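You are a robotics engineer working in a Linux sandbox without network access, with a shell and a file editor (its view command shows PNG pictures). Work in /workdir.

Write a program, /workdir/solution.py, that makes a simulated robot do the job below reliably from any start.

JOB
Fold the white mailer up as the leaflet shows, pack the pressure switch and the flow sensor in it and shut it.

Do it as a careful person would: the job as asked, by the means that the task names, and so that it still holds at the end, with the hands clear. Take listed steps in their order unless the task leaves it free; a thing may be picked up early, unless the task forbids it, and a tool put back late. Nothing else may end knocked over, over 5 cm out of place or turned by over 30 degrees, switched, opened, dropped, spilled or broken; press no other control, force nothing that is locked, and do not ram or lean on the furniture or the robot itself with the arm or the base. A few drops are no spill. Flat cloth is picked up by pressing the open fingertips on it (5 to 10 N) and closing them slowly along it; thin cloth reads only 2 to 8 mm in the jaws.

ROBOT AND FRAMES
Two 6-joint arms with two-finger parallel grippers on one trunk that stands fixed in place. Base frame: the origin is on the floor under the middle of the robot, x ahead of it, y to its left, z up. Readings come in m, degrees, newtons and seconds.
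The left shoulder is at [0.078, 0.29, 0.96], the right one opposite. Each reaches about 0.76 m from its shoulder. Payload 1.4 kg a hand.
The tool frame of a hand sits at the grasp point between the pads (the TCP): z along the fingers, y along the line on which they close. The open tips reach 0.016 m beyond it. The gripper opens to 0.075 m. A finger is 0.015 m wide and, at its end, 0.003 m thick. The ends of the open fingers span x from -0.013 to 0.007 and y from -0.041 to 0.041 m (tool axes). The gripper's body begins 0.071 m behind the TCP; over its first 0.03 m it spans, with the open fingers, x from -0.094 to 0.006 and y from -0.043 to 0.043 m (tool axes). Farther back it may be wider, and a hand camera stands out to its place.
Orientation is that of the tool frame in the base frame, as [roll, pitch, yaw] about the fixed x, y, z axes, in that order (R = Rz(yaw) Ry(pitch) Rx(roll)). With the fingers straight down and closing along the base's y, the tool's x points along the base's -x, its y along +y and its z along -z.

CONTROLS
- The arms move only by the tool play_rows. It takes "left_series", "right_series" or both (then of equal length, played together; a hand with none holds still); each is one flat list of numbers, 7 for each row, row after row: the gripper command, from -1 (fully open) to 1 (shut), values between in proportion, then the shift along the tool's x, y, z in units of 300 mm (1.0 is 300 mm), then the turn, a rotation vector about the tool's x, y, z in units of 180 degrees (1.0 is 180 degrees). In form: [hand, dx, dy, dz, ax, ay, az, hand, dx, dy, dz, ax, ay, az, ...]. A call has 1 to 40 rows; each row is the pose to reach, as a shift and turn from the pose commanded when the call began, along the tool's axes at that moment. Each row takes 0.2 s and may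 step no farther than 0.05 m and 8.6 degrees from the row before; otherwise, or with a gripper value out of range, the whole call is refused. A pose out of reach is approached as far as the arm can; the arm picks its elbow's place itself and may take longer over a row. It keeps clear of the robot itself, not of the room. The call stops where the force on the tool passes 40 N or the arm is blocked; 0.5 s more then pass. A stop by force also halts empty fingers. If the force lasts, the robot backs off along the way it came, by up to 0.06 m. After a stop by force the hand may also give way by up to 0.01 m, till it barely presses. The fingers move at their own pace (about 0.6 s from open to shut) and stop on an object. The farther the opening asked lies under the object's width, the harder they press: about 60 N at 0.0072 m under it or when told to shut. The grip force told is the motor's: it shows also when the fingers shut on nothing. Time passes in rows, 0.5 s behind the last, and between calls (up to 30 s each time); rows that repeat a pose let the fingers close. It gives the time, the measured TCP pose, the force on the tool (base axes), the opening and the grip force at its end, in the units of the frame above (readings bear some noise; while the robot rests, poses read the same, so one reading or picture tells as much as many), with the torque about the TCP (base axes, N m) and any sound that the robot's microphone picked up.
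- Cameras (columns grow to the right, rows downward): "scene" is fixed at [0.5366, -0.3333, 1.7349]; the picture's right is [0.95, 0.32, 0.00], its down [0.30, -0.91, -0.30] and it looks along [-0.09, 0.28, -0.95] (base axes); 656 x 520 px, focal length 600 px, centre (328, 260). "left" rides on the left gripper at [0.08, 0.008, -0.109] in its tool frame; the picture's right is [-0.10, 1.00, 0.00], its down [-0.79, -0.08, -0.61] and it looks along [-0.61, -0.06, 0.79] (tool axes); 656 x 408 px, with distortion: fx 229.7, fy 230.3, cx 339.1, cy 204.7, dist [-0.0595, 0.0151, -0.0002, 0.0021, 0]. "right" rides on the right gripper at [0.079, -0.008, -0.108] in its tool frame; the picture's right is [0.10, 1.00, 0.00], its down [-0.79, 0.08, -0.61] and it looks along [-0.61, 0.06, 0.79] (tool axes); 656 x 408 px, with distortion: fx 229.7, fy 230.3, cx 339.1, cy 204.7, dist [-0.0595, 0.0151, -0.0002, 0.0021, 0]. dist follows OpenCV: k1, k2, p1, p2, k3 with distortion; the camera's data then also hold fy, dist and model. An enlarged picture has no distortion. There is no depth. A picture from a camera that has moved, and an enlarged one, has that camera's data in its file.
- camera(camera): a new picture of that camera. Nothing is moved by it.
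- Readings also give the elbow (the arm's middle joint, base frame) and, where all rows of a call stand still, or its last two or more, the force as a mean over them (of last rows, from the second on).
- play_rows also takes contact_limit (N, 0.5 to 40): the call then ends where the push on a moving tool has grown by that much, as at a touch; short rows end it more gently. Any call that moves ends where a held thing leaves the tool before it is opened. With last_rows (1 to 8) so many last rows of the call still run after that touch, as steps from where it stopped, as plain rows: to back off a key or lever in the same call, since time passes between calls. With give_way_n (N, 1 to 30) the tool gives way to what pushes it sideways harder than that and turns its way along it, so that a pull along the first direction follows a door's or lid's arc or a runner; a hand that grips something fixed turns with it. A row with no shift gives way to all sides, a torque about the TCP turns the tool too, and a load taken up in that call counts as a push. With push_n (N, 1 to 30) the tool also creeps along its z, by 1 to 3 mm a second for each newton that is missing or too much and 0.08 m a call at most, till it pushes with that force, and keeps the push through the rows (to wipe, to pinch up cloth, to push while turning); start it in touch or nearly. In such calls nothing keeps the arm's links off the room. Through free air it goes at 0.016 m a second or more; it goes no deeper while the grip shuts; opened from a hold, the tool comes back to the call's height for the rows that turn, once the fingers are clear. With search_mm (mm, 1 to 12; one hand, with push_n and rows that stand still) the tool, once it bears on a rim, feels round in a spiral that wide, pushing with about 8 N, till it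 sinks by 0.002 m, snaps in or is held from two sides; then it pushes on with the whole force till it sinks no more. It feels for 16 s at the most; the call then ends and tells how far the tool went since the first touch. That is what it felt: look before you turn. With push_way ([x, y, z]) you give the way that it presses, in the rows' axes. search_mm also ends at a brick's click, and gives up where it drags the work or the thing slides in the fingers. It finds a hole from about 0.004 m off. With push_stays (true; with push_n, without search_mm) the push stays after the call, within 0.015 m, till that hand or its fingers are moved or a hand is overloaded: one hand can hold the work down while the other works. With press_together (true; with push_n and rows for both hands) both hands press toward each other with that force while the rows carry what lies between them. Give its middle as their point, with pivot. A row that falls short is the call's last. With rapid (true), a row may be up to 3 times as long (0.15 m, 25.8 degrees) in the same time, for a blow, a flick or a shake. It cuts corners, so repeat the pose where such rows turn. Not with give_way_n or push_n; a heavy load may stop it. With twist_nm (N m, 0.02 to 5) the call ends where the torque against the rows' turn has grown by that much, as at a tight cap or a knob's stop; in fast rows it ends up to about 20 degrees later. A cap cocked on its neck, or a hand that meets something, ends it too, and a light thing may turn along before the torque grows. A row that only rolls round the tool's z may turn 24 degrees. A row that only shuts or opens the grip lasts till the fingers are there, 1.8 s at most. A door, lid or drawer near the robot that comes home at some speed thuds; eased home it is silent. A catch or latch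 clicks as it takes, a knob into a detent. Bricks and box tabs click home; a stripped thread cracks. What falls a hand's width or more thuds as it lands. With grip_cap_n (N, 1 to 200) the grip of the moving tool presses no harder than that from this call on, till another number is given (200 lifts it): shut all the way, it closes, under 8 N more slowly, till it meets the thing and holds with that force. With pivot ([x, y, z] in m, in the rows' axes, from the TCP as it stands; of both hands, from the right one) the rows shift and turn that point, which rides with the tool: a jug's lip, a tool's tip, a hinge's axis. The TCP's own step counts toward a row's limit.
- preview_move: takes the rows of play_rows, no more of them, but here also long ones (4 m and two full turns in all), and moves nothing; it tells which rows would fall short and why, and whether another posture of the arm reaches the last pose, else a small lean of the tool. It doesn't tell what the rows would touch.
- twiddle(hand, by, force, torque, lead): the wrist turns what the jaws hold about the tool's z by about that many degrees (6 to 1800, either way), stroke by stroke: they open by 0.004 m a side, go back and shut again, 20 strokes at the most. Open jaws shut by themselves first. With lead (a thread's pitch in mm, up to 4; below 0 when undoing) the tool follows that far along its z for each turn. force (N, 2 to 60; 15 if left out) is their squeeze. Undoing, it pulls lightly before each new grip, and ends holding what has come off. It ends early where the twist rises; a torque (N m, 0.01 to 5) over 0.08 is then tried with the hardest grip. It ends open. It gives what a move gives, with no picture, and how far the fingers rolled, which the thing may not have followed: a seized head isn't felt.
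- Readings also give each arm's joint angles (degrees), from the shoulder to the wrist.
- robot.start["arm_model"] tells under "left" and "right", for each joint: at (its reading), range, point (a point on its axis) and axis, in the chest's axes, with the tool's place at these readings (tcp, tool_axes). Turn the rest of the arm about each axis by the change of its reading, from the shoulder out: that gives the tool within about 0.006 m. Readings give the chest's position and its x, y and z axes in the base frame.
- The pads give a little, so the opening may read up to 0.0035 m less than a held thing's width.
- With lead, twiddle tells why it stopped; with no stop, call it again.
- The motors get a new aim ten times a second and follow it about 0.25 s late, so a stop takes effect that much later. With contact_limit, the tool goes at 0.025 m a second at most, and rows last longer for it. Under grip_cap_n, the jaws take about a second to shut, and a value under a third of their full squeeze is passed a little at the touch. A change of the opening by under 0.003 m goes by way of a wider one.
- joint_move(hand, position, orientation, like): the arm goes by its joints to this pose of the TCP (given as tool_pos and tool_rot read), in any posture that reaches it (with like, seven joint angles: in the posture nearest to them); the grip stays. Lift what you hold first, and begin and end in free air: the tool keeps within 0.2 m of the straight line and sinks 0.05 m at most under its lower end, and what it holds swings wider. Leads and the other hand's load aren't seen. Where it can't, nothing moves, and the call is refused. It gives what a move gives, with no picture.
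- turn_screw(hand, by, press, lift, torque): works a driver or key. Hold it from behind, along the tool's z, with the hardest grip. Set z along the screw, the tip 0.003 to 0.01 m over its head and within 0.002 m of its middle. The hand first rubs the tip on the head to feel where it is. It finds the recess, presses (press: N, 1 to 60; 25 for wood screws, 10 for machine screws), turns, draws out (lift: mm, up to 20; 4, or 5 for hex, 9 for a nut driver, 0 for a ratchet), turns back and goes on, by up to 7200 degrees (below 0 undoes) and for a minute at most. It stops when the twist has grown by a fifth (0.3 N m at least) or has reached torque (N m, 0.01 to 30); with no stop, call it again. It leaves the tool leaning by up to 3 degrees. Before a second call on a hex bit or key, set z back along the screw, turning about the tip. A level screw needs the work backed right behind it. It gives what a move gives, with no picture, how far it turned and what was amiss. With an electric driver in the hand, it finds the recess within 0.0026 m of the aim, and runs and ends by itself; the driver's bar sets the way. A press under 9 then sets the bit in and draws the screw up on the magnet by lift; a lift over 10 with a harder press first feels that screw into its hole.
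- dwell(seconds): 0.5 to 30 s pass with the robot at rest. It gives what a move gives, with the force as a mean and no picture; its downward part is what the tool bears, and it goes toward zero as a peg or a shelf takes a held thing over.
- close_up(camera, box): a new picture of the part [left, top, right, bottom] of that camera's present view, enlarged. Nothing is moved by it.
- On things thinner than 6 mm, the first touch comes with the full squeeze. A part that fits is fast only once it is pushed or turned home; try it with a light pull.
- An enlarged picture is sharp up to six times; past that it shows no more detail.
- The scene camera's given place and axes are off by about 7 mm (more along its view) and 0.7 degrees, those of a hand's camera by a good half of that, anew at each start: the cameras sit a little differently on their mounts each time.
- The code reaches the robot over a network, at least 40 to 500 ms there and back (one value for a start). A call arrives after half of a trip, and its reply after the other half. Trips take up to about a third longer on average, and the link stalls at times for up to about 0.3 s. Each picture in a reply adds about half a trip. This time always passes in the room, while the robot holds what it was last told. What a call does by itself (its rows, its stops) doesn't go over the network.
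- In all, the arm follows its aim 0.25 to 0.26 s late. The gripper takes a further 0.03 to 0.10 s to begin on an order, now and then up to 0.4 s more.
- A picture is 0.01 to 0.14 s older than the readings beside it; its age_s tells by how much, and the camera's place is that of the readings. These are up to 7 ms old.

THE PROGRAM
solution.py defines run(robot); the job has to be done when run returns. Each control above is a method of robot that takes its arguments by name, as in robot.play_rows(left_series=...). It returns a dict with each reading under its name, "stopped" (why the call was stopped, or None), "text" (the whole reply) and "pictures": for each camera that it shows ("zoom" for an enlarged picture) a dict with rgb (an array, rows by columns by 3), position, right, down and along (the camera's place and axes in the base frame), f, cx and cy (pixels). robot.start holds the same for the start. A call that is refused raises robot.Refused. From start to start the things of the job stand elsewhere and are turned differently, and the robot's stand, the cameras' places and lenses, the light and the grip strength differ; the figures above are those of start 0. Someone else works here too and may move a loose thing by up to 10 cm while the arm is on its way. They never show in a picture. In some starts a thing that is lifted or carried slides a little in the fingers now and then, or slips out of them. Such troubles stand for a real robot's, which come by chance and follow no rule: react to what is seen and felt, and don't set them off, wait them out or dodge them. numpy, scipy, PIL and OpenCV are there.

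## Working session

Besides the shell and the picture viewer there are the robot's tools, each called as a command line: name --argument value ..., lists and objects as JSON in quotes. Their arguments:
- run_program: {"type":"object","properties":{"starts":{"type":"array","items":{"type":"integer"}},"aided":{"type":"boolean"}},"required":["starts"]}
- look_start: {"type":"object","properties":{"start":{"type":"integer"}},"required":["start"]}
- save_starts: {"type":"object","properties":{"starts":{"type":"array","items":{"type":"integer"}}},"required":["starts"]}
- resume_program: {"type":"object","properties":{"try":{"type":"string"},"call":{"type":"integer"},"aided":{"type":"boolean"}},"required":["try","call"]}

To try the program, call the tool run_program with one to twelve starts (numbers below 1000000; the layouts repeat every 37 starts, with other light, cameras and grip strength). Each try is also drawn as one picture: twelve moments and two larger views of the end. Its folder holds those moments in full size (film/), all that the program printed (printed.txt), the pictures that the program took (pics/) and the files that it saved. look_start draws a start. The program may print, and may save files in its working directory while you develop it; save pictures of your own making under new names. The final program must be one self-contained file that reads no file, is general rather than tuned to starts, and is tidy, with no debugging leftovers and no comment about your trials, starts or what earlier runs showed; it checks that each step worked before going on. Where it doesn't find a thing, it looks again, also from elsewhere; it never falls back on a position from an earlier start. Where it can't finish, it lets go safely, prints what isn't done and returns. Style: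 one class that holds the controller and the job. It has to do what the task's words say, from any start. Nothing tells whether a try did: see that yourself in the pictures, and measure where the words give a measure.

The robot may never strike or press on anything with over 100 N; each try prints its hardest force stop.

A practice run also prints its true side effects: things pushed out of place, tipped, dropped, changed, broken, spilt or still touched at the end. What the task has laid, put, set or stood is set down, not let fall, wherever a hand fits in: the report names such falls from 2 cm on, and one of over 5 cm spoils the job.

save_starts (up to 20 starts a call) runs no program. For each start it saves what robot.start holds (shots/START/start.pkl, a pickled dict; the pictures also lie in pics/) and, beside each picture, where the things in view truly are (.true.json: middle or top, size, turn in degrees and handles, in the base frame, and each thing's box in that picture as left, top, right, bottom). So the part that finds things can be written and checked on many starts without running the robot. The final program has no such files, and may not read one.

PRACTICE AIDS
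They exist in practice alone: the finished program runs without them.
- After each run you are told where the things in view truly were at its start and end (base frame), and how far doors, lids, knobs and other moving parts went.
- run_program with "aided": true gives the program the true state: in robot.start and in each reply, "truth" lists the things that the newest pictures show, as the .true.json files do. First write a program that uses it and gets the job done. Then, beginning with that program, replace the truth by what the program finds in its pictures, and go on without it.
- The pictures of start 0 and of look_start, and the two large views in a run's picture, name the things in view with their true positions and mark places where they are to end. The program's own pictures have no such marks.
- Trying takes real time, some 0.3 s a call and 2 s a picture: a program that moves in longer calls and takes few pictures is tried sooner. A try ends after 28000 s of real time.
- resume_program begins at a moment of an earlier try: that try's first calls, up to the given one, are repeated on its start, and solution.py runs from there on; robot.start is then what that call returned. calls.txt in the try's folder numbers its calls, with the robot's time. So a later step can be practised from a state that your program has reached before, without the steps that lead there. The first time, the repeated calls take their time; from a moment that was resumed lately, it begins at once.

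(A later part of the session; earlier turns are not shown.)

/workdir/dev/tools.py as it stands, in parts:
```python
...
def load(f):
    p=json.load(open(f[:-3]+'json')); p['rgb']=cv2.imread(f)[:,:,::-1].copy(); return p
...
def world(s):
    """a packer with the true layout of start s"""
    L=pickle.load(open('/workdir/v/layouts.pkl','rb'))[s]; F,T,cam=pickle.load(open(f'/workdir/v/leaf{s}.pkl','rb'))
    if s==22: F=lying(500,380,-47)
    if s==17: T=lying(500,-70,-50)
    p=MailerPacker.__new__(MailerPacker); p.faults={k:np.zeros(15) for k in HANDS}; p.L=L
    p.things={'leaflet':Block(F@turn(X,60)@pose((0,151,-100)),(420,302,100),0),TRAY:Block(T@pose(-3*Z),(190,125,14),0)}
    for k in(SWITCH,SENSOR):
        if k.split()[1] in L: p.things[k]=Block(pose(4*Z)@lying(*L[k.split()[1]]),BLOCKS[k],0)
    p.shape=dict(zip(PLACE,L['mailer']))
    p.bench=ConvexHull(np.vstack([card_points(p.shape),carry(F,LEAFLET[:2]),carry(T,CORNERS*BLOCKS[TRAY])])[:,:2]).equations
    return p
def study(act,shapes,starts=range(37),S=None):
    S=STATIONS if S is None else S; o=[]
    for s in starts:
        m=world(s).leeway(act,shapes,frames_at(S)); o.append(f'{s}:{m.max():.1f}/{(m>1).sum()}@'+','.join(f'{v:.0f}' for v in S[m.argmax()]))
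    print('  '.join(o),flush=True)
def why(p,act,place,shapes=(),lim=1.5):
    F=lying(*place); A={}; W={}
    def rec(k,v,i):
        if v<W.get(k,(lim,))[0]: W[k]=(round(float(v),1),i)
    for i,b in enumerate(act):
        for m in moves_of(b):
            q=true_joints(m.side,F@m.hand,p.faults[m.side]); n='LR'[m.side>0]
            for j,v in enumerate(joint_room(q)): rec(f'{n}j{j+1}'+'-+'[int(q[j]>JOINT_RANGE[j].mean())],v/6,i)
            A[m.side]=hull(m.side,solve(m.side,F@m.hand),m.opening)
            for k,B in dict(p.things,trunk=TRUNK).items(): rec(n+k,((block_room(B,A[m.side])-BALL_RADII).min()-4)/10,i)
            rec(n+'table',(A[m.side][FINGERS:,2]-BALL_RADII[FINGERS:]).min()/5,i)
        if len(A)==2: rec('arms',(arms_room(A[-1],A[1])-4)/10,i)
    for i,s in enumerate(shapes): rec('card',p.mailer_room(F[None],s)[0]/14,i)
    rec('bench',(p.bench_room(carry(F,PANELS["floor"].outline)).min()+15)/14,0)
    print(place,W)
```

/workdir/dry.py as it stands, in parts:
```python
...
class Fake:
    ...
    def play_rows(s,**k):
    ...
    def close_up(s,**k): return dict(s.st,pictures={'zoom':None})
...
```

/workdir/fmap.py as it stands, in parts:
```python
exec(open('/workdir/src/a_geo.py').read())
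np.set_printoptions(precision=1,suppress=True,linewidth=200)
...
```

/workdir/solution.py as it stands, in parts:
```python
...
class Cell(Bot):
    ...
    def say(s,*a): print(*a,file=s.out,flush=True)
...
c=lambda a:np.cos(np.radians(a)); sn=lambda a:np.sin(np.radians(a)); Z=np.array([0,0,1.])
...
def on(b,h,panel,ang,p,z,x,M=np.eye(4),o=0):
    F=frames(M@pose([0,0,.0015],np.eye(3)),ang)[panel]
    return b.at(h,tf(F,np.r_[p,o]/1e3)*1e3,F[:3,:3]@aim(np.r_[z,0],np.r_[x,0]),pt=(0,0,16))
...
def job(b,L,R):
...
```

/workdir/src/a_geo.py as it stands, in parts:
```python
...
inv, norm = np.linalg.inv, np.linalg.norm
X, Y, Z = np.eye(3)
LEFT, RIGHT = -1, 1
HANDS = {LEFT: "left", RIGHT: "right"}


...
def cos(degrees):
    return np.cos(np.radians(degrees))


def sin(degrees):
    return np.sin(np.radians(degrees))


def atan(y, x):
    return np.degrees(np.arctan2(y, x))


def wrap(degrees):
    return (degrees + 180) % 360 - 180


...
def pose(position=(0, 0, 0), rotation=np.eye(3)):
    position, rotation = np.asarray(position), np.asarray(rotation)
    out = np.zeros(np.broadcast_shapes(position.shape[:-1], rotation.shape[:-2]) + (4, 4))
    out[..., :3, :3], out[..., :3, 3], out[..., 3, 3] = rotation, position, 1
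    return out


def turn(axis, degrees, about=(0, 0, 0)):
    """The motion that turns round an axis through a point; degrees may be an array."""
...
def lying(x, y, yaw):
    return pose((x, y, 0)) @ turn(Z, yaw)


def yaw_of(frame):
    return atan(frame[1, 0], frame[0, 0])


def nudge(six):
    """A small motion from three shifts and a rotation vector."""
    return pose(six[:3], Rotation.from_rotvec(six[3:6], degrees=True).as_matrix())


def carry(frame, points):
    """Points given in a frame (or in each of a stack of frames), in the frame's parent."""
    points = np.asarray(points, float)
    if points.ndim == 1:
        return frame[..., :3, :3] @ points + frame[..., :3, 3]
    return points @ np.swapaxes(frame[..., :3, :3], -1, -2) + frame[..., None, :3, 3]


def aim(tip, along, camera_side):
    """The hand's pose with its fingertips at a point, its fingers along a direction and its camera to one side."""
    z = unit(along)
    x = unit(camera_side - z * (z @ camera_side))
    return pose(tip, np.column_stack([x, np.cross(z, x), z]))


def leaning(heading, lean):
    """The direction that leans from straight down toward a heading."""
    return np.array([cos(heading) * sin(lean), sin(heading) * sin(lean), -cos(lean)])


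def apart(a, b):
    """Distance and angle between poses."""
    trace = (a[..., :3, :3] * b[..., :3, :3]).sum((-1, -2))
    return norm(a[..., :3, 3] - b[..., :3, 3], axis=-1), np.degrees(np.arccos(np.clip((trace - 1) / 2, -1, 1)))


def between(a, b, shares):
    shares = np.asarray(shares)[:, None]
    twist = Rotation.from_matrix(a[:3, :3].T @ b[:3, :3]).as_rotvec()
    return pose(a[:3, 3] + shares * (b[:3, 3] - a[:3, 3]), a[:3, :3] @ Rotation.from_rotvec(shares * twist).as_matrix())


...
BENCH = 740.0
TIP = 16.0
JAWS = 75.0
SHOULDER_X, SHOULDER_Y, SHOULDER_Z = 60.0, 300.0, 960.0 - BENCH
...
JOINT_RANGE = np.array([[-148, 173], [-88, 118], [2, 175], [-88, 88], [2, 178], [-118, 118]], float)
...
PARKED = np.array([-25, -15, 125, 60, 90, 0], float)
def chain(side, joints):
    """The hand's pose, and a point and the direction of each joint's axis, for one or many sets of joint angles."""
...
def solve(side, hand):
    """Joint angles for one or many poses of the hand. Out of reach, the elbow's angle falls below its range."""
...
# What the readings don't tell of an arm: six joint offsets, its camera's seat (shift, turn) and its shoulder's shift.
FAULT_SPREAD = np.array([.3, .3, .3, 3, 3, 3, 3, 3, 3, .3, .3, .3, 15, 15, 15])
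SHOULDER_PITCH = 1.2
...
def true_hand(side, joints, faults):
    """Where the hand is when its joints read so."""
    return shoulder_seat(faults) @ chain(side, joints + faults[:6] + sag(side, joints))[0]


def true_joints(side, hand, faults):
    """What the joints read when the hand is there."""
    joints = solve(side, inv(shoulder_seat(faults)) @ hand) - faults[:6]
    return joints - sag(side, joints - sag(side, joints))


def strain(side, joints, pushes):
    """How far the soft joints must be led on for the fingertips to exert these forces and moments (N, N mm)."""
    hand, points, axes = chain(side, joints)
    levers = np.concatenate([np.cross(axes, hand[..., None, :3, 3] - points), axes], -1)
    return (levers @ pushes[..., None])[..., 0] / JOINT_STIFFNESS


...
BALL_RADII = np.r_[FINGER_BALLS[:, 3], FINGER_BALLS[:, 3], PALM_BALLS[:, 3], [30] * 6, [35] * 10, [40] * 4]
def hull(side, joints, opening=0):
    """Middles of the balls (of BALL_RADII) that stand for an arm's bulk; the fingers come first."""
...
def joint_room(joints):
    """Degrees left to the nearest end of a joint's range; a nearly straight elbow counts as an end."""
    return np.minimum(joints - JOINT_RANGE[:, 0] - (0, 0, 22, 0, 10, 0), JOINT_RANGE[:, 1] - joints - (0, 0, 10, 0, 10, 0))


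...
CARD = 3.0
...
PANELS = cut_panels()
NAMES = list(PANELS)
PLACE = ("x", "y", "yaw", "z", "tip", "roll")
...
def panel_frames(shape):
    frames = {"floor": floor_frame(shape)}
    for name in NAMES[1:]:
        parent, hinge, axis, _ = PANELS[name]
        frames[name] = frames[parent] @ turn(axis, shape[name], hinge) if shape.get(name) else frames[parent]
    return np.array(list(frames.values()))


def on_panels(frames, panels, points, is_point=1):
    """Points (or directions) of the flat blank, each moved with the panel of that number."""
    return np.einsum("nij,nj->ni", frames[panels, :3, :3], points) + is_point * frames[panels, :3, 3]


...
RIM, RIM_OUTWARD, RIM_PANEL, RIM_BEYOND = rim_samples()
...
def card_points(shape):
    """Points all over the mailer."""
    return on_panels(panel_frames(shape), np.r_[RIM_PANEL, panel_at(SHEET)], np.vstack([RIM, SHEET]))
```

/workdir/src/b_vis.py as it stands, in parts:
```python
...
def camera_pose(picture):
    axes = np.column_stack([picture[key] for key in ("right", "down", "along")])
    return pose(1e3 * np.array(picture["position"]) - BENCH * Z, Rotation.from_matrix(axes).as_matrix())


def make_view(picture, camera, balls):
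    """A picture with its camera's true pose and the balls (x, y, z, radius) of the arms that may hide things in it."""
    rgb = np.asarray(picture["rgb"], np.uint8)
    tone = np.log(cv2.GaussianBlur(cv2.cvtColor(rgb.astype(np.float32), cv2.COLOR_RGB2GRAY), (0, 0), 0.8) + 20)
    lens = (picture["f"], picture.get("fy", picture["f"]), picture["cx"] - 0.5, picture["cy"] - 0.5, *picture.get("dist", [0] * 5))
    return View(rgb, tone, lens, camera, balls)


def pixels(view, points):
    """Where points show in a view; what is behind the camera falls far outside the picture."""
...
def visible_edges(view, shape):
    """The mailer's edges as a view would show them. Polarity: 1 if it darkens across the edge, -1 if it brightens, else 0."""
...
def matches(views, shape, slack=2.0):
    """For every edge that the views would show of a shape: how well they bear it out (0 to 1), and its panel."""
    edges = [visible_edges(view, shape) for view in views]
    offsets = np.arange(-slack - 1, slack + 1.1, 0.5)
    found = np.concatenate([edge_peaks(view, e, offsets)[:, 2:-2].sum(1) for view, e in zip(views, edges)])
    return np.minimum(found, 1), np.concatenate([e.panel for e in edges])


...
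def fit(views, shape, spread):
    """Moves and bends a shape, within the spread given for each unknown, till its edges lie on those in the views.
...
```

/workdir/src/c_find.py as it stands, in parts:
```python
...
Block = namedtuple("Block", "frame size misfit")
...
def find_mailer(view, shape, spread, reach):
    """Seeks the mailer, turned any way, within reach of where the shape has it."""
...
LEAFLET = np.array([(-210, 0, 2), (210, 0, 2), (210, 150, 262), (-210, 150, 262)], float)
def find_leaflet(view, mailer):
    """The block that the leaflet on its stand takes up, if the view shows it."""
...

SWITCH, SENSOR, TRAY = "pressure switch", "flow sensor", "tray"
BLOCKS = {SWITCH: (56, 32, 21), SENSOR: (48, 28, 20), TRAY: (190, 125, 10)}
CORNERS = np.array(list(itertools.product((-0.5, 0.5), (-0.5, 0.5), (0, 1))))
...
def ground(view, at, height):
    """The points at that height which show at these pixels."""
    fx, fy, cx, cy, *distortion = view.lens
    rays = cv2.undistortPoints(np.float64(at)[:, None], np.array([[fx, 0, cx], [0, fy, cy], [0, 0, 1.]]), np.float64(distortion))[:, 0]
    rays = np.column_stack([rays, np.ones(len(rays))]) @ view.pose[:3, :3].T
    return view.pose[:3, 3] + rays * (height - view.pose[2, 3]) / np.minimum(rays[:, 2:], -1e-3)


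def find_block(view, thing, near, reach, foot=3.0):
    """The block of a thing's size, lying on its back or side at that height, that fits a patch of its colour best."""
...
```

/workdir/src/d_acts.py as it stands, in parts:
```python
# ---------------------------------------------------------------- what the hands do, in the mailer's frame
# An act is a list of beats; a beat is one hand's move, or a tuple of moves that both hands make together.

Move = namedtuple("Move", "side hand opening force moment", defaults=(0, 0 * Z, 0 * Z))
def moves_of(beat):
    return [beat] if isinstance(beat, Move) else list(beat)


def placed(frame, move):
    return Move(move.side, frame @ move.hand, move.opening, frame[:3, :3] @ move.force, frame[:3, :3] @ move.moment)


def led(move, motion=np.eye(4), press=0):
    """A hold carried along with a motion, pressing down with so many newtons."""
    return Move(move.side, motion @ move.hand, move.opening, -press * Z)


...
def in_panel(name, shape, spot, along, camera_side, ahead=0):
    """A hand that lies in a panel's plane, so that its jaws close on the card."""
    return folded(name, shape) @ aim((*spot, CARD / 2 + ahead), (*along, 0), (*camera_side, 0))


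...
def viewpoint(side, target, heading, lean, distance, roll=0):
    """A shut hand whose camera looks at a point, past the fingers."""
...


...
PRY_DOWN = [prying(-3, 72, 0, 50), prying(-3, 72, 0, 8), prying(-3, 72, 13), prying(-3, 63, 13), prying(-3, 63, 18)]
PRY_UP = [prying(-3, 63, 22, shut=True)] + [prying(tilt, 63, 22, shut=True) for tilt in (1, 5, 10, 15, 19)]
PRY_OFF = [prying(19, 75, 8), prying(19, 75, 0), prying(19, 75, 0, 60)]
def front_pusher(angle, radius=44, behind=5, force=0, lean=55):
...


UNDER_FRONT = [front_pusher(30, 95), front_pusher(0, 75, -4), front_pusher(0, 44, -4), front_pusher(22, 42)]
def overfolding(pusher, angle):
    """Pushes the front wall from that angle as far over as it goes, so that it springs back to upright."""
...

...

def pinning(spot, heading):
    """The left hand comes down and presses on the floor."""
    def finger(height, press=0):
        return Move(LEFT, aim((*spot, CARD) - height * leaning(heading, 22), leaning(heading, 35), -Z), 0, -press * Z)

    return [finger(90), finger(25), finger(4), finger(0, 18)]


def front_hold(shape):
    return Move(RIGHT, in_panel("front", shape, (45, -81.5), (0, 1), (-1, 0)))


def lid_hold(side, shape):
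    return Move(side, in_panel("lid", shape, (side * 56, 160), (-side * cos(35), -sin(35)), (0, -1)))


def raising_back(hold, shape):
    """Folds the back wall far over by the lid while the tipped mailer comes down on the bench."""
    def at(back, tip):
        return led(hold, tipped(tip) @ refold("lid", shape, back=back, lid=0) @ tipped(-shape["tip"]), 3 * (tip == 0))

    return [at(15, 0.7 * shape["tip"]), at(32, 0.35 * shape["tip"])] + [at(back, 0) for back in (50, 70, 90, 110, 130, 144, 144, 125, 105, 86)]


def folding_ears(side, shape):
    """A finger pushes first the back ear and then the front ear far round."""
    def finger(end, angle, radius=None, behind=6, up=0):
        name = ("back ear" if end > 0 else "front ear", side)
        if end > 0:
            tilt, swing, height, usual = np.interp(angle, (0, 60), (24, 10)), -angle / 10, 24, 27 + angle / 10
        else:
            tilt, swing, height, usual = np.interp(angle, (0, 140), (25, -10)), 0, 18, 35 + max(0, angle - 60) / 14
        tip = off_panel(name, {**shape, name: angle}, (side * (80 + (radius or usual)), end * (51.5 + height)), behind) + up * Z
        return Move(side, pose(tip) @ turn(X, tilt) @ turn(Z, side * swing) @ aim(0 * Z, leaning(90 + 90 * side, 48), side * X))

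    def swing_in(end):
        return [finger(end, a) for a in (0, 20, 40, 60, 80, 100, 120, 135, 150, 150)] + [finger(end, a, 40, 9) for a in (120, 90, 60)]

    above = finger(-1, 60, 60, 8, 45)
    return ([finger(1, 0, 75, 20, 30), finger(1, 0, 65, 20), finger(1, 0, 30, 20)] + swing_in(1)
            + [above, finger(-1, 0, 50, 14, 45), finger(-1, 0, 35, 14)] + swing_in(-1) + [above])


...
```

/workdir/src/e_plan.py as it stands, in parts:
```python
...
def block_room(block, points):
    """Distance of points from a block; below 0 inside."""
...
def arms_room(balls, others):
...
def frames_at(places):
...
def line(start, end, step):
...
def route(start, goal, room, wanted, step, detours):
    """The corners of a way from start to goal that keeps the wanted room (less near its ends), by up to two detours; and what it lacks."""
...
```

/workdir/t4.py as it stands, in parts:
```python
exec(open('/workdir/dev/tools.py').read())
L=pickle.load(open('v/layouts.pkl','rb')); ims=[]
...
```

```bash
cd /workdir; cat > src/f_class.py <<'E'


# ---------------------------------------------------------------- the controller and the job

Shot = namedtuple("Shot", "camera joints mount view flat pixel")


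class Snag(Exception):
    """A step did not go as it should."""


def require(condition, trouble):
    if not condition:
        raise Snag(trouble)


def true_camera(camera, joints, mount, faults):
    if camera == SCENE:
        return mount @ nudge(faults)
    return true_hand(camera, joints, faults) @ mount @ nudge(faults[6:12])


class MailerPacker:
    """Drives both arms and does the job."""

    def __init__(self, robot):
        self.robot, self.reading = robot, robot.start
        self.faults = {camera: np.zeros(len(spread)) for camera, spread in FAULT_SPREAD.items()}
        self.orders, self.moves = {}, {}
        for side in HANDS:
            self.rest_as_read(side, JAWS)
        self.shape, self.things, self.bench = {"x": 380, "y": 0, "yaw": 0}, {}, None
        self.clicks = 0
        self.chance = np.random.default_rng(0)

    # ------------------------------------------------------------ moving

    @property
    def place(self):
        return np.array([self.shape[key] for key in PLACE[:3]], float)

    @property
    def frame(self):
        return lying(*self.place)

    def read_hand(self, side):
        rotation = Rotation.from_euler("xyz", self.reading[HANDS[side] + "_tool_rot"], degrees=True).as_matrix()
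        return pose(1e3 * np.array(self.reading[HANDS[side] + "_tool_pos"]) - BENCH * Z, rotation) @ pose(TIP * Z)

    def hand(self, side):
        return true_hand(side, solve(side, self.read_hand(side)), self.faults[side])

    def opening(self, side):
        return 1e3 * self.reading[HANDS[side] + "_opening"]

    def balls(self, side):
        return hull(side, solve(side, self.hand(side)), self.opening(side))

    def hold(self, side):
        """A hand's last move, in the mailer's frame."""
        return placed(inv(self.frame), self.moves[side])

    def rest_as_read(self, side, opening):
        self.orders[side], self.moves[side] = self.read_hand(side), Move(side, self.hand(side), opening)

    def play(self, rows, grip):
        """Plays rows of {side: (pose as the motors read it, opening)}."""
        for _ in range(len(rows) // 40 + 4):
            batch, series = rows[:40], {}
            for side in rows[0]:
                steps = inv(self.orders[side] @ pose(-TIP * Z)) @ np.array([row[side][0] for row in batch]) @ pose(-TIP * Z)
                jaws = np.clip([1 - 2 * row[side][1] / JAWS for row in batch], -1, 1)
                numbers = np.column_stack([jaws, steps[:, :3, 3] / 300, Rotation.from_matrix(steps[:, :3, :3]).as_rotvec() / np.pi])
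                series[HANDS[side] + "_series"] = numbers.ravel().tolist()
            try:
                self.reading = self.robot.play_rows(**series, grip_cap_n=grip)
            except self.robot.Refused as refusal:
                raise Snag(f"a move was refused ({refusal})") from refusal
            self.clicks += "click" in str(self.reading.get("heard"))
            stopped = self.reading["stopped"]
            if stopped:
                done = max(int((re.findall(r"row (\d+)", stopped) or [1])[0]) - 1, 0)
                self.orders = {side: self.read_hand(side) for side in HANDS}
                require("left the tool" in stopped, stopped)
                rows = self.in_short_rows(rows[min(done, len(rows) - 1):])
                continue
            self.orders.update({side: order for side, (order, _) in batch[-1].items()})
            short = np.array(re.findall(r"short by ([\d.]+) m and ([\d.]+) deg", self.reading["text"]), float).reshape(-1, 2)
            require((short < (0.012, 8)).all(), "an arm could not follow")
            rows = rows[40:]
            if not rows:
                return
        raise Snag("a move was stopped again and again")

    def in_short_rows(self, rows):
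        short, last = [], dict(self.orders)
        for row in rows:
            ends = {side: (last[side] @ pose(-TIP * Z), order @ pose(-TIP * Z)) for side, (order, _) in row.items()}
            count = int(max(max(np.divide(apart(*pair), (47, 8.4))) for pair in ends.values())) + 1
            parts = {side: between(*pair, np.arange(1, count + 1) / count) @ pose(TIP * Z) for side, pair in ends.items()}
            short += [{side: (parts[side][k], row[side][1]) for side in row} for k in range(count)]
            last.update({side: order for side, (order, _) in row.items()})
        return short

    def go(self, beats, pace=14, grip=200):
        """Makes moves given in the world frame, by at most pace mm a row."""
        moves, rows = dict(self.moves), []
        sides = {move.side for beat in beats for move in moves_of(beat)}
        for beat in beats:
            before, moves = moves, {**moves, **{move.side: move for move in moves_of(beat)}}
            pairs = [(before[side], moves[side]) for side in sides]
            count = int(max(max(*np.divide(apart(a.hand, b.hand), (pace, 8.2)), norm(a.force - b.force) / 4.1) for a, b in pairs)) + 1
            shares, orders = np.arange(1, count + 1) / count, {}
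            for a, b in pairs:
                joints = true_joints(a.side, between(a.hand, b.hand, shares), self.faults[a.side])
                require((joints > JOINT_RANGE[:, 0] - (3, 3, -12, 3, 3, 3)).all() and (joints < JOINT_RANGE[:, 1] + 3).all(), "a place is out of reach")
                pushes = np.outer(1 - shares, np.r_[a.force, a.moment]) + np.outer(shares, np.r_[b.force, b.moment])
                orders[a.side] = chain(a.side, joints + strain(a.side, joints, pushes))[0]
            rows += [{side: (orders[side][k], moves[side].opening) for side in sides} for k in range(count)]
        try:
            self.play(self.in_short_rows(rows), grip)
        except Snag:
            self.moves = {side: Move(side, self.hand(side), self.opening(side) * (self.opening(side) > 10)) for side in HANDS}
            raise
        self.moves = moves

    def perform(self, act, goal=None, **manner):
        """Does an act on the mailer, which may take it to another place, and notes what becomes of it."""
        start, shape, beats = self.place, dict(self.shape), []
        for beat in act:
            if isinstance(beat, dict):
                shape.update(beat)
            elif isinstance(beat, float):
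                shape.update(zip(PLACE, start + beat * (goal - start)))
            else:
                beats.append([placed(lying(*(shape[key] for key in PLACE[:3])), move) for move in moves_of(beat)])
        self.go(beats, **manner)
        self.shape = shape

    def travel(self, move):
        """Takes a hand through free air to a move given in the world frame, round all that is in the way."""
        side, faults = move.side, self.faults[move.side]
        start, goal = (true_joints(side, m.hand, faults) for m in (self.moves[side], move))
        card, other = cKDTree(card_points(self.shape)), self.balls(-side)

        def room(joints):
            balls = hull(side, solve(side, true_hand(side, joints, faults)), move.opening)
            near = np.minimum(card.query(balls, distance_upper_bound=70)[0], balls[..., 2]) - BALL_RADII
            return np.min([near.min(1), self.things_room(balls, BALL_RADII), arms_room(balls, other), 22 + 4 * joint_room(joints).min(1)], 0)

        spread = self.chance.normal(size=(300, 6)) * self.chance.uniform(0.2, 1.5, (300, 1)) * (18, 14, 18, 22, 22, 10)
        detours = start + self.chance.random((300, 1)) * (goal - start) + spread - (0, 8, 0, 0, 0, 0)
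        corners, lack = route(start, goal, room, 22, np.array([1.5, 1.5, 2, 3, 4, 8]), detours)
        require(lack < 16, f"the {HANDS[side]} arm has no free way")
        hands = true_hand(side, np.vstack([line(a, b, 0.25) for a, b in zip(corners, corners[1:])]), faults)
        effort = np.cumsum(np.max(np.divide(apart(hands[:-1], hands[1:]), [[38], [7.3]]), 0))
        rows = np.searchsorted(effort, np.linspace(0, effort[-1], int(effort[-1]) + 2)[1:-1])
        self.go([Move(side, hand, move.opening) for hand in hands[rows]] + [move], pace=45)

    def begin(self, act, **manner):
        """Travels to an act's first move and does the rest of it."""
        self.travel(placed(self.frame, act[0]))
        if act[1:]:
            self.perform(act[1:], **manner)

    def park(self, side):
        self.travel(Move(side, true_hand(side, PARKED, self.faults[side])))

    # ------------------------------------------------------------ finding room

    def bench_room(self, points):
        """How far points lie inside the part of the bench that things were seen to lie on."""
        return -(points[..., :2] @ self.bench[:, :2].T + self.bench[:, 2]).max(-1)

    def things_room(self, points, radii=0):
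        return np.min([(block_room(block, points) - radii).min(-1) for block in [TRUNK, *self.things.values()]], 0)

    def mailer_room(self, frames, shape):
        points = on_panels(panel_frames({**shape, "x": 0, "y": 0, "yaw": 0}), RIM_PANEL, RIM)
        points = points[np.unique(np.round(points / 20), axis=0, return_index=True)[1]]
        return np.minimum(self.things_room(carry(frames, points)), self.bench_room(carry(frames, PANELS["floor"].outline)).min(-1) + 25)

    def leeway(self, act, goals):
        """For each goal of the mailer: an act's least leeway in joint ranges and clearances (1 is enough), and how cramped it is in all."""
        least, cramp, alive = np.full(len(goals), 9.0), np.zeros(len(goals)), np.arange(len(goals))

        def note(leeway):
            least[alive] = np.minimum(least[alive], leeway)
            cramp[alive] += np.exp(-2 * np.maximum(leeway, -30))

        def scenes():
            frames, done = frames_at(goals), {}
            for beat in act:
                if isinstance(beat, float):
                    frames, done = frames_at(self.place + beat * (goals - self.place)), {}
                elif isinstance(beat, dict):
                    yield frames, beat
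                elif any(m.side not in done or max(np.divide(apart(m.hand, done[m.side].hand), (15, 6))) > 1 for m in moves_of(beat)):
                    done.update({move.side: move for move in moves_of(beat)})
                    yield frames, moves_of(beat)

        for frames, beat in scenes():
            for move in [] if isinstance(beat, dict) else beat:
                note(joint_room(solve(move.side, frames[alive] @ move.hand) - self.faults[move.side][:6]).min(1) / 6)
                alive = alive[least[alive] >= min(-1.5, least[alive].max() - 1)]
        shape, arms = self.shape, {}
        for frames, beat in scenes():
            if isinstance(beat, dict):
                shape = {**shape, **beat}
                note(self.mailer_room(frames[alive], shape) / 12)
                alive = alive[least[alive] >= min(-1.5, least[alive].max() - 1)]
        alive = alive[np.argsort(cramp[alive])[:2000]]
        alive = alive[::len(alive) // 700 + 1]
        for frames, beat in scenes():
            for move in [] if isinstance(beat, dict) else beat:
                arms[move.side] = hull(move.side, solve(move.side, frames[alive] @ move.hand), move.opening)
                note((self.things_room(arms[move.side], BALL_RADII) - 4) / 10)
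            if len(arms) == 2 and not isinstance(beat, dict):
                note((arms_room(arms[LEFT], arms[RIGHT]) - 4) / 10)
        return goals[alive], least[alive], cramp[alive]

    def fits_here(self, act):
        return self.leeway(act, self.place[None])[1][0]

    def station(self, act):
        """The best place for the mailer in an act, and the act's leeway there."""
        goals, least, cramp = self.leeway(act, STATIONS)
        best = np.argmin(cramp + norm((goals - self.place) * (1, 1, 2), axis=1) / 1500)
        return goals[best], least[best]

    # ------------------------------------------------------------ looking

    def shot(self, camera, around=None):
        """A picture from a camera; given points, the scene camera's is enlarged around them."""
        if around is None:
            self.reading = self.robot.camera(camera=CAMERAS[camera])
            picture = self.reading["pictures"][CAMERAS[camera]]
        else:
            whole = self.robot.start["pictures"]["scene"]
            at = pixels(make_view(whole, camera_pose(whole) @ nudge(self.faults[SCENE]), None), around)
            size = np.array(whole["rgb"].shape[1::-1])
            half = size / 2 * np.clip(1.1 * (np.ptp(at, axis=0) / size).max() + 0.05, 0.2, 0.9)
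            middle = np.clip((at.min(0) + at.max(0)) / 2, half, size - half)
            self.reading = self.robot.close_up(camera="scene", box=np.r_[middle - half, middle + half].astype(int).tolist())
            picture = self.reading["pictures"]["zoom"]
        joints, mount = None, camera_pose(picture)
        if camera != SCENE:
            joints, mount = solve(camera, self.read_hand(camera)), inv(self.read_hand(camera)) @ mount
        eye = true_camera(camera, joints, mount, self.faults[camera])
        balls = np.vstack([np.column_stack([self.balls(side), BALL_RADII]) for side in HANDS])
        return Shot(camera, joints, mount, make_view(picture, eye, balls[norm(balls[:, :3] - eye[:3, 3], axis=1) > 50]), None, None)

    def look(self, *sides, doubt=5, **unsure):
        """Looks where the mailer is and how its creases stand, with these hands' cameras and the scene's.

        Creases named in unsure (kind: range of angles) are sought over that range.
        """
        views = [self.shot(side).view for side in sides] + [self.shot(SCENE, card_points(self.shape)).view]
        return self.make_out(views, doubt, unsure)

    def make_out(self, views, doubt, unsure):
        def spread(shape, doubt):
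            return {"x": doubt, "y": doubt, "yaw": doubt / 2, "z": 1, **play_of(shape)}

        def gauged(sight):
            shape = dict(sight.shape)
            for name, angles in unsure.items():
                shape[name] = max(angles, key=lambda angle: (matches(sight.views, {**shape, name: angle}, 3)[0] - 0.5).sum())
            return fit(sight.views, shape, spread(shape, 3))

        sight = gauged(fit(views, self.shape, spread(self.shape, doubt)))
        for view in views[:-1] + [None] if sight.agreement < 0.68 else []:
            found = find_mailer(view or self.shot(SCENE).view, self.shape, play_of(self.shape), 150).shape
            sight = max(sight, gauged(fit(views, found, spread(found, 4))), key=lambda s: s.count * s.agreement)
        require(sight.agreement > 0.55, "the mailer could not be made out")
        before = self.place
        self.shape = {**sight.shape, "z": 0, "yaw": before[2] + wrap(sight.shape["yaw"] - before[2])}
        return norm((self.place - before) * (1, 1, 1.5))

    def calibration_views(self, side):
        """Views of the blank from postures as unlike each other as may be."""
        moves = []
        for heading, lean, distance, roll, x, y in self.chance.uniform((-45, 0, 270, -65, -25, 15), (45, 60, 360, 65, 25, 65), (600, 6)):
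            target = carry(self.frame, (x, y, 0))
            heading += atan(target[1] + side * SHOULDER_Y, target[0] - SHOULDER_X)
            moves.append(viewpoint(side, target, heading, lean, distance, roll))
        joints = solve(side, np.array([move.hand for move in moves]))
        balls = hull(side, joints)
        room = np.minimum(self.things_room(balls, BALL_RADII), arms_room(balls, self.balls(-side)))
        good = np.flatnonzero((joint_room(joints).min(1) > 4) & (room > 45))
        require(len(good) > 8, "there is no room to look at the blank")
        chosen = [good[norm(joints[good] - joints[good].mean(0), axis=1).argmin()]]
        while len(chosen) < 8:
            chosen.append(good[norm((joints[good, None] - joints[chosen]) * (1, 1, 1, 1, 1, 0.6), axis=2).min(1).argmax()])
        return [moves[k] for k in chosen[:1] + sorted(chosen[1:], key=lambda k: joints[k, 5])]

    def calibrate(self, shots):
        """Finds the faults of arms and cameras, and the blank's place, that make all shots of the flat blank agree."""
        spread = np.concatenate(list(FAULT_SPREAD.values()))

        def unpack(numbers):
            return dict(zip(FAULT_SPREAD, np.split(numbers[3:] * spread, (15, 30))))

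        def misses(numbers):
            faults, blank = unpack(numbers), lying(*numbers[:3])
            eyes = [true_camera(s.camera, s.joints, s.mount, faults[s.camera]) for s in shots]
            return [pixels(s.view._replace(pose=eye), carry(blank, s.flat)) - s.pixel for s, eye in zip(shots, eyes)]

        first = np.r_[self.place, np.concatenate(list(self.faults.values())) / spread]
        best = least_squares(lambda numbers: np.r_[0.7 * np.vstack(misses(numbers)).ravel(), numbers[3:]], first, loss="soft_l1", f_scale=2).x
        self.faults, self.shape = unpack(best), dict(zip(PLACE, best[:3]))
        return np.array([miss.std() + norm(miss.mean(0)) for miss in misses(best)])

    def blank_in(self, shot, reach):
        """A shot with the blank's edges marked in it, as a list of one; or an empty list."""
        lean = 0.7 if shot.camera == SCENE else 3.5
        sight = find_mailer(shot.view, self.shape, {"z": 12, "tip": lean, "roll": lean}, reach)
        sight = fit([shot.view], sight.shape, {"x": 4, "y": 4, "yaw": 2, "z": 6, "tip": lean / 2, "roll": lean / 2})
        edges = visible_edges(shot.view, sight.shape)
        seen = np.flatnonzero(matches([shot.view], sight.shape)[0] > 0.5)[::12]
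        return [shot._replace(flat=edges.flat[seen], pixel=edges.pixel[seen])] if sight.agreement > 0.7 and sight.count > 120 else []

    def survey(self):
        """Finds the blank and what stands around it, and measures the arms and cameras against the blank."""
        for side in HANDS:
            self.park(side)
        shots = self.blank_in(self.shot(SCENE), 360)
        for side in [] if shots else HANDS:
            self.travel(viewpoint(side, np.array([400., 0, 0]), 40 * side, 30, 480))
            shots += self.blank_in(self.shot(side), 360)
            self.park(side)
        require(shots, "the mailer was not found")
        self.shape = fit_blank(shots[0])
        self.find_surroundings()
        shots = self.blank_in(self.shot(SCENE, card_points(self.shape)), 60) or shots
        for side in HANDS:
            for move in self.calibration_views(side):
                self.travel(move)
                shots += self.blank_in(self.shot(side), 100)
                misses = self.calibrate(shots)
            self.park(side)
            require(sum(shot.camera == side for shot in shots) >= 5, f"the {HANDS[side]} camera did not make the blank out")
        self.dev = misses
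        require(self.look() < 4 and np.median(misses) < 2, "the pictures of the blank do not agree")
        self.find_surroundings()

    def find_surroundings(self):
        self.things.pop(TRAY, None)
        found = {}
        for camera in (SCENE, RIGHT, LEFT):
            if camera != SCENE:
                self.travel(viewpoint(camera, np.array([560., 60, 0]), 30 * camera, 45, 560))
            view = self.shot(camera).view
            found = {LEAFLET: found.get(LEAFLET) or find_leaflet(view, self.place[:2]),
                     TRAY: found.get(TRAY) or find_block(view, TRAY, self.place, 700, 0)}
            self.things.update({name: block for name, block in found.items() if block})
            if camera != SCENE:
                self.park(camera)
            if all(found.values()):
                break
        require(all(found.values()), "the tray or the leaflet was not found")
        tray, leaflet = (carry(found[name].frame, CORNERS * found[name].size) for name in (TRAY, LEAFLET))
        self.bench = ConvexHull(np.vstack([card_points(self.shape), tray, leaflet])[:, :2]).equations
        view = self.shot(SCENE, tray).view
        self.things.update({item: block for item in ITEMS for block in [find_block(view, item, tray.mean(0), 150)] if block})
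E
python3 - <<'E'
s=open('/workdir/src/a_geo.py').read()
s=s.replace("""LEFT, RIGHT = -1, 1
HANDS = {LEFT: "left", RIGHT: "right"}
""","""LEFT, SCENE, RIGHT = -1, 0, 1
HANDS = {LEFT: "left", RIGHT: "right"}
CAMERAS = {**HANDS, SCENE: "scene"}
""")
s=s.replace("""FAULT_SPREAD = np.array([.3, .3, .3, 3, 3, 3, 3, 3, 3, .3, .3, .3, 15, 15, 15])""","""# Of the scene camera: its seat.
ARM_SPREAD = np.array([.3, .3, .3, 3, 3, 3, 3, 3, 3, .3, .3, .3, 4, 4, 10])
FAULT_SPREAD = {LEFT: ARM_SPREAD, RIGHT: ARM_SPREAD, SCENE: np.array([7, 7, 15, .6, .6, .6])}""")
open('/workdir/src/a_geo.py','w').write(s)
s=open('/workdir/src/c_find.py').read()
s=s.replace("LEAFLET","SHEET_CORNERS").replace('SWITCH, SENSOR, TRAY = "pressure switch", "flow sensor", "tray"','SWITCH, SENSOR, TRAY, LEAFLET = "pressure switch", "flow sensor", "tray", "leaflet"\nITEMS = (SWITCH, SENSOR)')
s=s.replace('''SHEET_CORNERS = np''','''def fit_blank(shot):
    """The place of the flat blank whose edges are marked in a shot."""
    seen, flat = (points[:, 0] + 1j * points[:, 1] for points in (ground(shot.view, shot.pixel, CARD), shot.flat))
    yaw = np.angle(np.vdot(flat - flat.mean(), seen - seen.mean()))
    middle = seen.mean() - flat.mean() * np.exp(1j * yaw)
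    return {"x": middle.real, "y": middle.imag, "yaw": wrap(np.degrees(yaw) + 45) - 45}


SHEET_CORNERS = np''')
open('/workdir/src/c_find.py','w').write(s)
s=open('/workdir/src/b_vis.py').read()
s+='''

def play_of(shape):
    """How far each crease may stand off the angle that a shape has for it."""
    play = {name: 5 for name in NAMES if abs(shape.get(name, 0)) > 8}
    if "back" in play:
        play["lid"] = 4
    for side in HANDS:
        if shape.get(("inner", side), 0) > 70:
            play.update({"front": 3, "back": 3, ("outer", side): 1.5, ("top", side): 3, ("inner", side): 3})
            play = {name: degrees for name, degrees in play.items() if name not in (("front ear", side), ("back ear", side))}
    return play
'''
open('/workdir/src/b_vis.py','w').write(s)
s=open('/workdir/dev/tools.py').read().replace("LEAFLET[:2]","SHEET_CORNERS")
s=s.replace("m=world(s).leeway(act,shapes,frames_at(S)); o.append(f'{s}:{m.max():.1f}/{(m>1).sum()}@'+','.join(f'{v:.0f}' for v in S[m.argmax()]))","G,m,c=world(s).leeway(act,S); o.append(f'{s}:{m.max():.1f}/{(m>1).sum()}@'+','.join(f'{v:.0f}' for v in G[c.argmin()]))").replace("def study(act,shapes,","def study(act,").replace("place,shapes=(),lim","place,lim")
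s=s.replace("    for i,b in enumerate(act):\n","    sh={}\n    for i,b in enumerate(act):\n        if isinstance(b,float): continue\n        if isinstance(b,dict): sh.update(b); rec('card',p.mailer_room(F[None],sh)[0]/12,i); continue\n").replace("    for i,s in enumerate(shapes): rec('card',p.mailer_room(F[None],s)[0]/14,i)\n","").replace("min()+15)/14","min()+25)/12")
open('/workdir/dev/tools.py','w').write(s)
s=open('/workdir/src/d_acts.py').read()
s=s.replace("""# An act is a list of beats; a beat is one hand's move, or a tuple of moves that both hands make together.
""","""# An act is a list of beats. A beat is one hand's move, or a tuple of moves that both hands make together,
# or a dict of the angles that creases have come to, or the share of its way that the mailer is taken by the moves that follow.
""")
a=s.index("def pinning"); b=s.index("def front_hold")
s=s[:a]+'''def pinning(spot, heading):
    """The left hand comes down and presses on the card."""
    def finger(height, press=0):
        return Move(LEFT, aim((*spot, CARD) - height * leaning(heading, 22), leaning(heading, 30), -Z), 0, -press * Z)

    return [finger(70), finger(25), finger(4), finger(0, 18)]


def floor_raised(angle):
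    return turn(X, -angle, PANELS["back"].hinge)


def floor_lifter(angle):
    move = front_pusher(14, np.interp(angle, (5, 40), (42, 28)), 4)
    return move._replace(hand=pose(carry(floor_raised(angle), move.hand[:3, 3]), move.hand[:3, :3]))


PIN_BACK, PIN_FLOOR = pinning((5, 94), -30), pinning((10, 20), 0)
RAISE_FLOOR = [floor_lifter(angle) for angle in (5, 15, 25, 40, 55, 70, 82, 92, 92, 75, 60, 45, 30, 18, 8)]
LAY_FLOOR = [led(PIN_FLOOR[-1], pose(carry(floor_raised(angle), (0, 20, 7)) - (0, 20, CARD))) for angle in (90, 65, 45, 30, 15, 0)] + PIN_FLOOR[-1:]


'''+s[b:]
a=s.index("def raising_back"); b=s.index("def folding_ears")
s=s[:a]+'''def ear_hold(back):
    return Move(LEFT, in_panel(("back ear", LEFT), {"back": back}, (-95, 82), (cos(50), -sin(50)), (0, -1)))


def raising_back(angle):
    """Folds the back wall far over by its left ear, taking the mailer along to where the arm can do so."""
    act = []
    for share in np.linspace(0, 1, 7)[1:]:
        back = angle + share * (100 - angle)
        act += [share, {"back": back}, led(ear_hold(back), press=2)]
    return act + [led(ear_hold(back), press=3) for back in (115, 130, 144, 144, 125, 105, 86)] + [{"back": 80}]


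def carrying(hold):
    return [beat for share in np.linspace(0, 1, 7)[1:] for beat in (share, {}, led(hold))]


'''+s[b:]
open('/workdir/src/d_acts.py','w').write(s)
E
cat > src/g_job.py <<'E'

    # ------------------------------------------------------------ the job

    def steps(self):
        return [("find the mailer", self.survey)]

    def let_go(self):
        pass

    def do_job(self):
        steps = self.steps()
        for number, (words, step) in enumerate(steps):
            for _ in range(4):
                try:
                    step()
                    break
                except Snag as snag:
                    print(f"Trying to {words}: {snag}.")
                    self.let_go()
            else:
                print("Not done: " + "; ".join(words for words, _ in steps[number:]) + ".")
                return
        print("The mailer is folded, packed and shut.")


def run(robot):
    MailerPacker(robot).do_job()
E
cat > dev/wrap.py <<'E'

# ---- development wrapper
import pickle,base64,zlib,sys,time,traceback
def run(robot):
    out=open('out.txt','w'); say=lambda *a:print(*a,file=out,flush=True)
    TRUE={'front':'front wall','back':'back wall','lid':'lid','tuck':'tuck flap'}
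    for s,n in HANDS.items(): TRUE.update({('front ear',s):n+' front ear',('back ear',s):n+' back ear',('outer',s):n+' outer wall',('top',s):n+' wall top',('inner',s):n+' inner wall',('wing',s):n+' lid wing'})
    short=lambda k:k if isinstance(k,str) else {'front ear':'fe','back ear':'be','outer':'out','inner':'in'}.get(k[0],k[0])+'LR'[k[1]>0]
    D=dict(n=0,ang={},said={},W=None,box=None,items={}); marks={}; looks=[]; states=pickle.loads(zlib.decompress(base64.b64decode(STATES)))
    class Spy:
        Refused=robot.Refused; start=robot.start
        def __getattr__(s,name):
            def call(**k):
                r=getattr(robot,name)(**k); D['n']+=1; th={t['name']:t for t in r.get('truth') or []}
                D['ang'].update({k:th['white mailer '+n]['now'] for k,n in TRUE.items() if 'white mailer '+n in th})
                if 'white mailer' in th: D['box']=th['white mailer']
                D['items'].update({k:th[k] for k in ITEMS if k in th})
                for k in r:
                    if 'reach' in k or 'heard' in k or (k=='stopped' and r[k]): say('   !',D['n'],k[:12],str(r[k])[:100])
                return r
            return call
    p=MailerPacker(Spy()); first=0
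    if states:
        key=lambda r:np.r_[r['left_tool_pos'],r['right_tool_pos'],r['time_s']/100]
        first,st,D,scene=min(states,key=lambda s:norm(key(s[1]['reading'])-key(robot.start))); st.pop('reading')
        p.__dict__.update(st); p.moves={k:Move(*v) for k,v in p.moves.items()}; p.things={k:Block(*v) for k,v in p.things.items()}
        Spy.start={'pictures':{'scene':dict(scene,rgb=np.zeros((520,656,3),'u1'))}}
    def truebox():
        m=D['box']
        if m is None: return None
        B=lying(m['centre'][0]*1e3,m['centre'][1]*1e3,m['yaw'])
        if D['W'] is None: D['W']=p.frame@inv(B)
        return D['W']@B
    def status(sides=()):
        t=''; B=truebox(); f=sys._getframe(2)
        while f.f_code.co_name in('perform','begin','look','travel','park','<listcomp>','w'): f=f.f_back
        for s in sides:
            e=carry(inv(p.frame),p.hand(s)[:3,3]); c=carry(inv(p.frame),p.moves[s].hand[:3,3]); t+=' %s(%.0f %.0f %.0f)%+.0f%+.0f%+.0f o%.1f'%('LR'[s>0],*c,*(e-c),p.opening(s))
        if B is not None:
            E=inv(p.frame)@B; k=(round(E[0,3]),round(E[1,3]),round(yaw_of(E)),round(D['box']['tilt']))
            if k!=D.get('k'): t+=' box%s'%(k,)
            D['k']=k
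        for k,v in D['ang'].items():
            if abs(v-D['said'].get(k,0))>=2: t+=f' {short(k)}={v:.0f}'; D['said'][k]=v
        return f"{D['n']} {f.f_code.co_name}:"+t
    def spy(name,after):
        real=getattr(p,name)
        def w(*a,**k):
            r=real(*a,**k); after(r,*a,**k); return r
        setattr(p,name,w)
    spy('perform',lambda r,act,*a,**k:say(status(sorted({m.side for b in act if not isinstance(b,(dict,float)) for m in moves_of(b)}))))
    spy('station',lambda r,*a,**k:say('   station',r[0],'%.1f'%r[1],'from',p.place.round()))
    real=p.make_out; realfit=fit; last={}
    def spyfit(*a):
        last['s']=realfit(*a); last['n']=last.get('n',0)+1; return last['s']
    globals()['fit']=spyfit
    def w(views,doubt,unsure):
        L=dict(n=D['n'],views=[(cv2.imencode('.png',v.rgb)[1],)+tuple(v)[2:] for v in views],before=dict(p.shape),doubt=doubt,unsure=unsure); looks.append(L); last['n']=0
        try: return real(views,doubt,unsure)
        finally:
            B=truebox(); L['after']=dict(p.shape)
            if B is not None: L['true']=dict(D['ang'],x=B[0,3],y=B[1,3],yaw=yaw_of(B))
            say(status(),'LOOK %.2f/%.0f%s'%(last['s'].agreement,last['s'].count,'*'*(last['n']>2)),*[f"{short(k)}~{p.shape.get(k,0):.0f}"+(f"({D['ang'][k]:.0f})" if k in D['ang'] else '') for k in NAMES if abs(p.shape.get(k,0)-D['ang'].get(k,L['before'].get(k,0)))>3.5])
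    p.make_out=w; p.say=say; p.D=D
    steps=p.steps()
    def mark(i):
        st={k:v for k,v in p.__dict__.items() if not callable(v) and k not in('robot','D')}
        st.update(reading={k:v for k,v in p.reading.items() if k not in('pictures','truth')},moves={k:tuple(v) for k,v in p.moves.items()},things={k:tuple(v) for k,v in p.things.items()})
        marks.setdefault(i,pickle.dumps((i,st,D,{k:v for k,v in Spy.start['pictures']['scene'].items() if k!='rgb'})))
    snags=[]
    def wrapped(i,words,step):
        def w():
            mark(i); say(f"== {i} {words} t={p.reading['time_s']:.0f} cpu={time.process_time():.0f}")
            try: step()
            except Snag as e:
                say(status(HANDS),'SNAG',e,[f.name for f in traceback.extract_tb(e.__traceback__) if f.name not in('w','require')]); snags.append(e)
                if len(snags)>SNAGS: raise SystemExit
                raise
            mark(i+1)
        return words,w
    p.steps=lambda:[wrapped(i,*s) for i,s in enumerate(steps)][first:LAST+1]
    try: p.do_job()
    except SystemExit: print('snag',snags[-1])
    except Exception: say(traceback.format_exc()); print(traceback.format_exc()[-300:])
    finally: say(f"== end t={p.reading['time_s']:.0f} cpu={time.process_time():.0f}"); pickle.dump(marks,open('marks.pkl','wb')); pickle.dump(looks,open('looks.pkl','wb'))
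E
cat > build.py <<'E'
"""build.py final | build.py LAST SNAGS [STEP run...]"""
import sys,glob,pickle,base64,zlib
src=''.join(open(f).read() for f in sorted(glob.glob('/workdir/src/*.py'))); a=sys.argv[1:]
if a[0]!='final':
    S=[]
    for r in a[3:]:
        for d in sorted(glob.glob(f'/workdir/runs/{r}' if '_' in r else f'/workdir/runs/{r}_*')):
            M=pickle.load(open(d+'/marks.pkl','rb'))
            if int(a[2]) in M: S.append(pickle.loads(M[int(a[2])])); print(d.split('/')[-1],'call',S[-1][2]['n'],end='; ')
    src+=open('/workdir/dev/wrap.py').read()+f"LAST={a[0]}\nSNAGS={a[1]}\nSTATES={base64.b64encode(zlib.compress(pickle.dumps(S)))!r}\n"
compile(src,'solution.py','exec'); open('/workdir/solution.py','w').write(src)
E
python3 build.py 0 0
cat > t5.py <<'E'
exec(open('/workdir/dev/tools.py').read())
T=(14,3,4,9,17,24,25,30,33); t=time.time()
A=[{}]+PRY_DOWN[:1]+UNDER_FRONT[:2]+PRY_DOWN+PRY_UP+UNDER_FRONT[2:]+PRY_OFF+PIN_BACK+RAISE_FLOOR+LAY_FLOOR+overfolding(front_pusher,40)
study(A,T); print(time.time()-t); why(world(14),A,(390,30,-30),3); why(world(17),A,(320,160,-22)); why(world(25),A,(330,112,-18))
E
python3 t5.py
```

```text
Traceback (most recent call last):
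  File "/workdir/t5.py", line 1, in <module>
    exec(open('/workdir/dev/tools.py').read())
    ~~~~^^^^^^^^^^^^^^^^^^^^^^^^^^^^^^^^^^^^^^
  File "<string>", line 2, in <module>
  File "/workdir/src/g_job.py", line 4
    def steps(self):
IndentationError: unexpected indent
```

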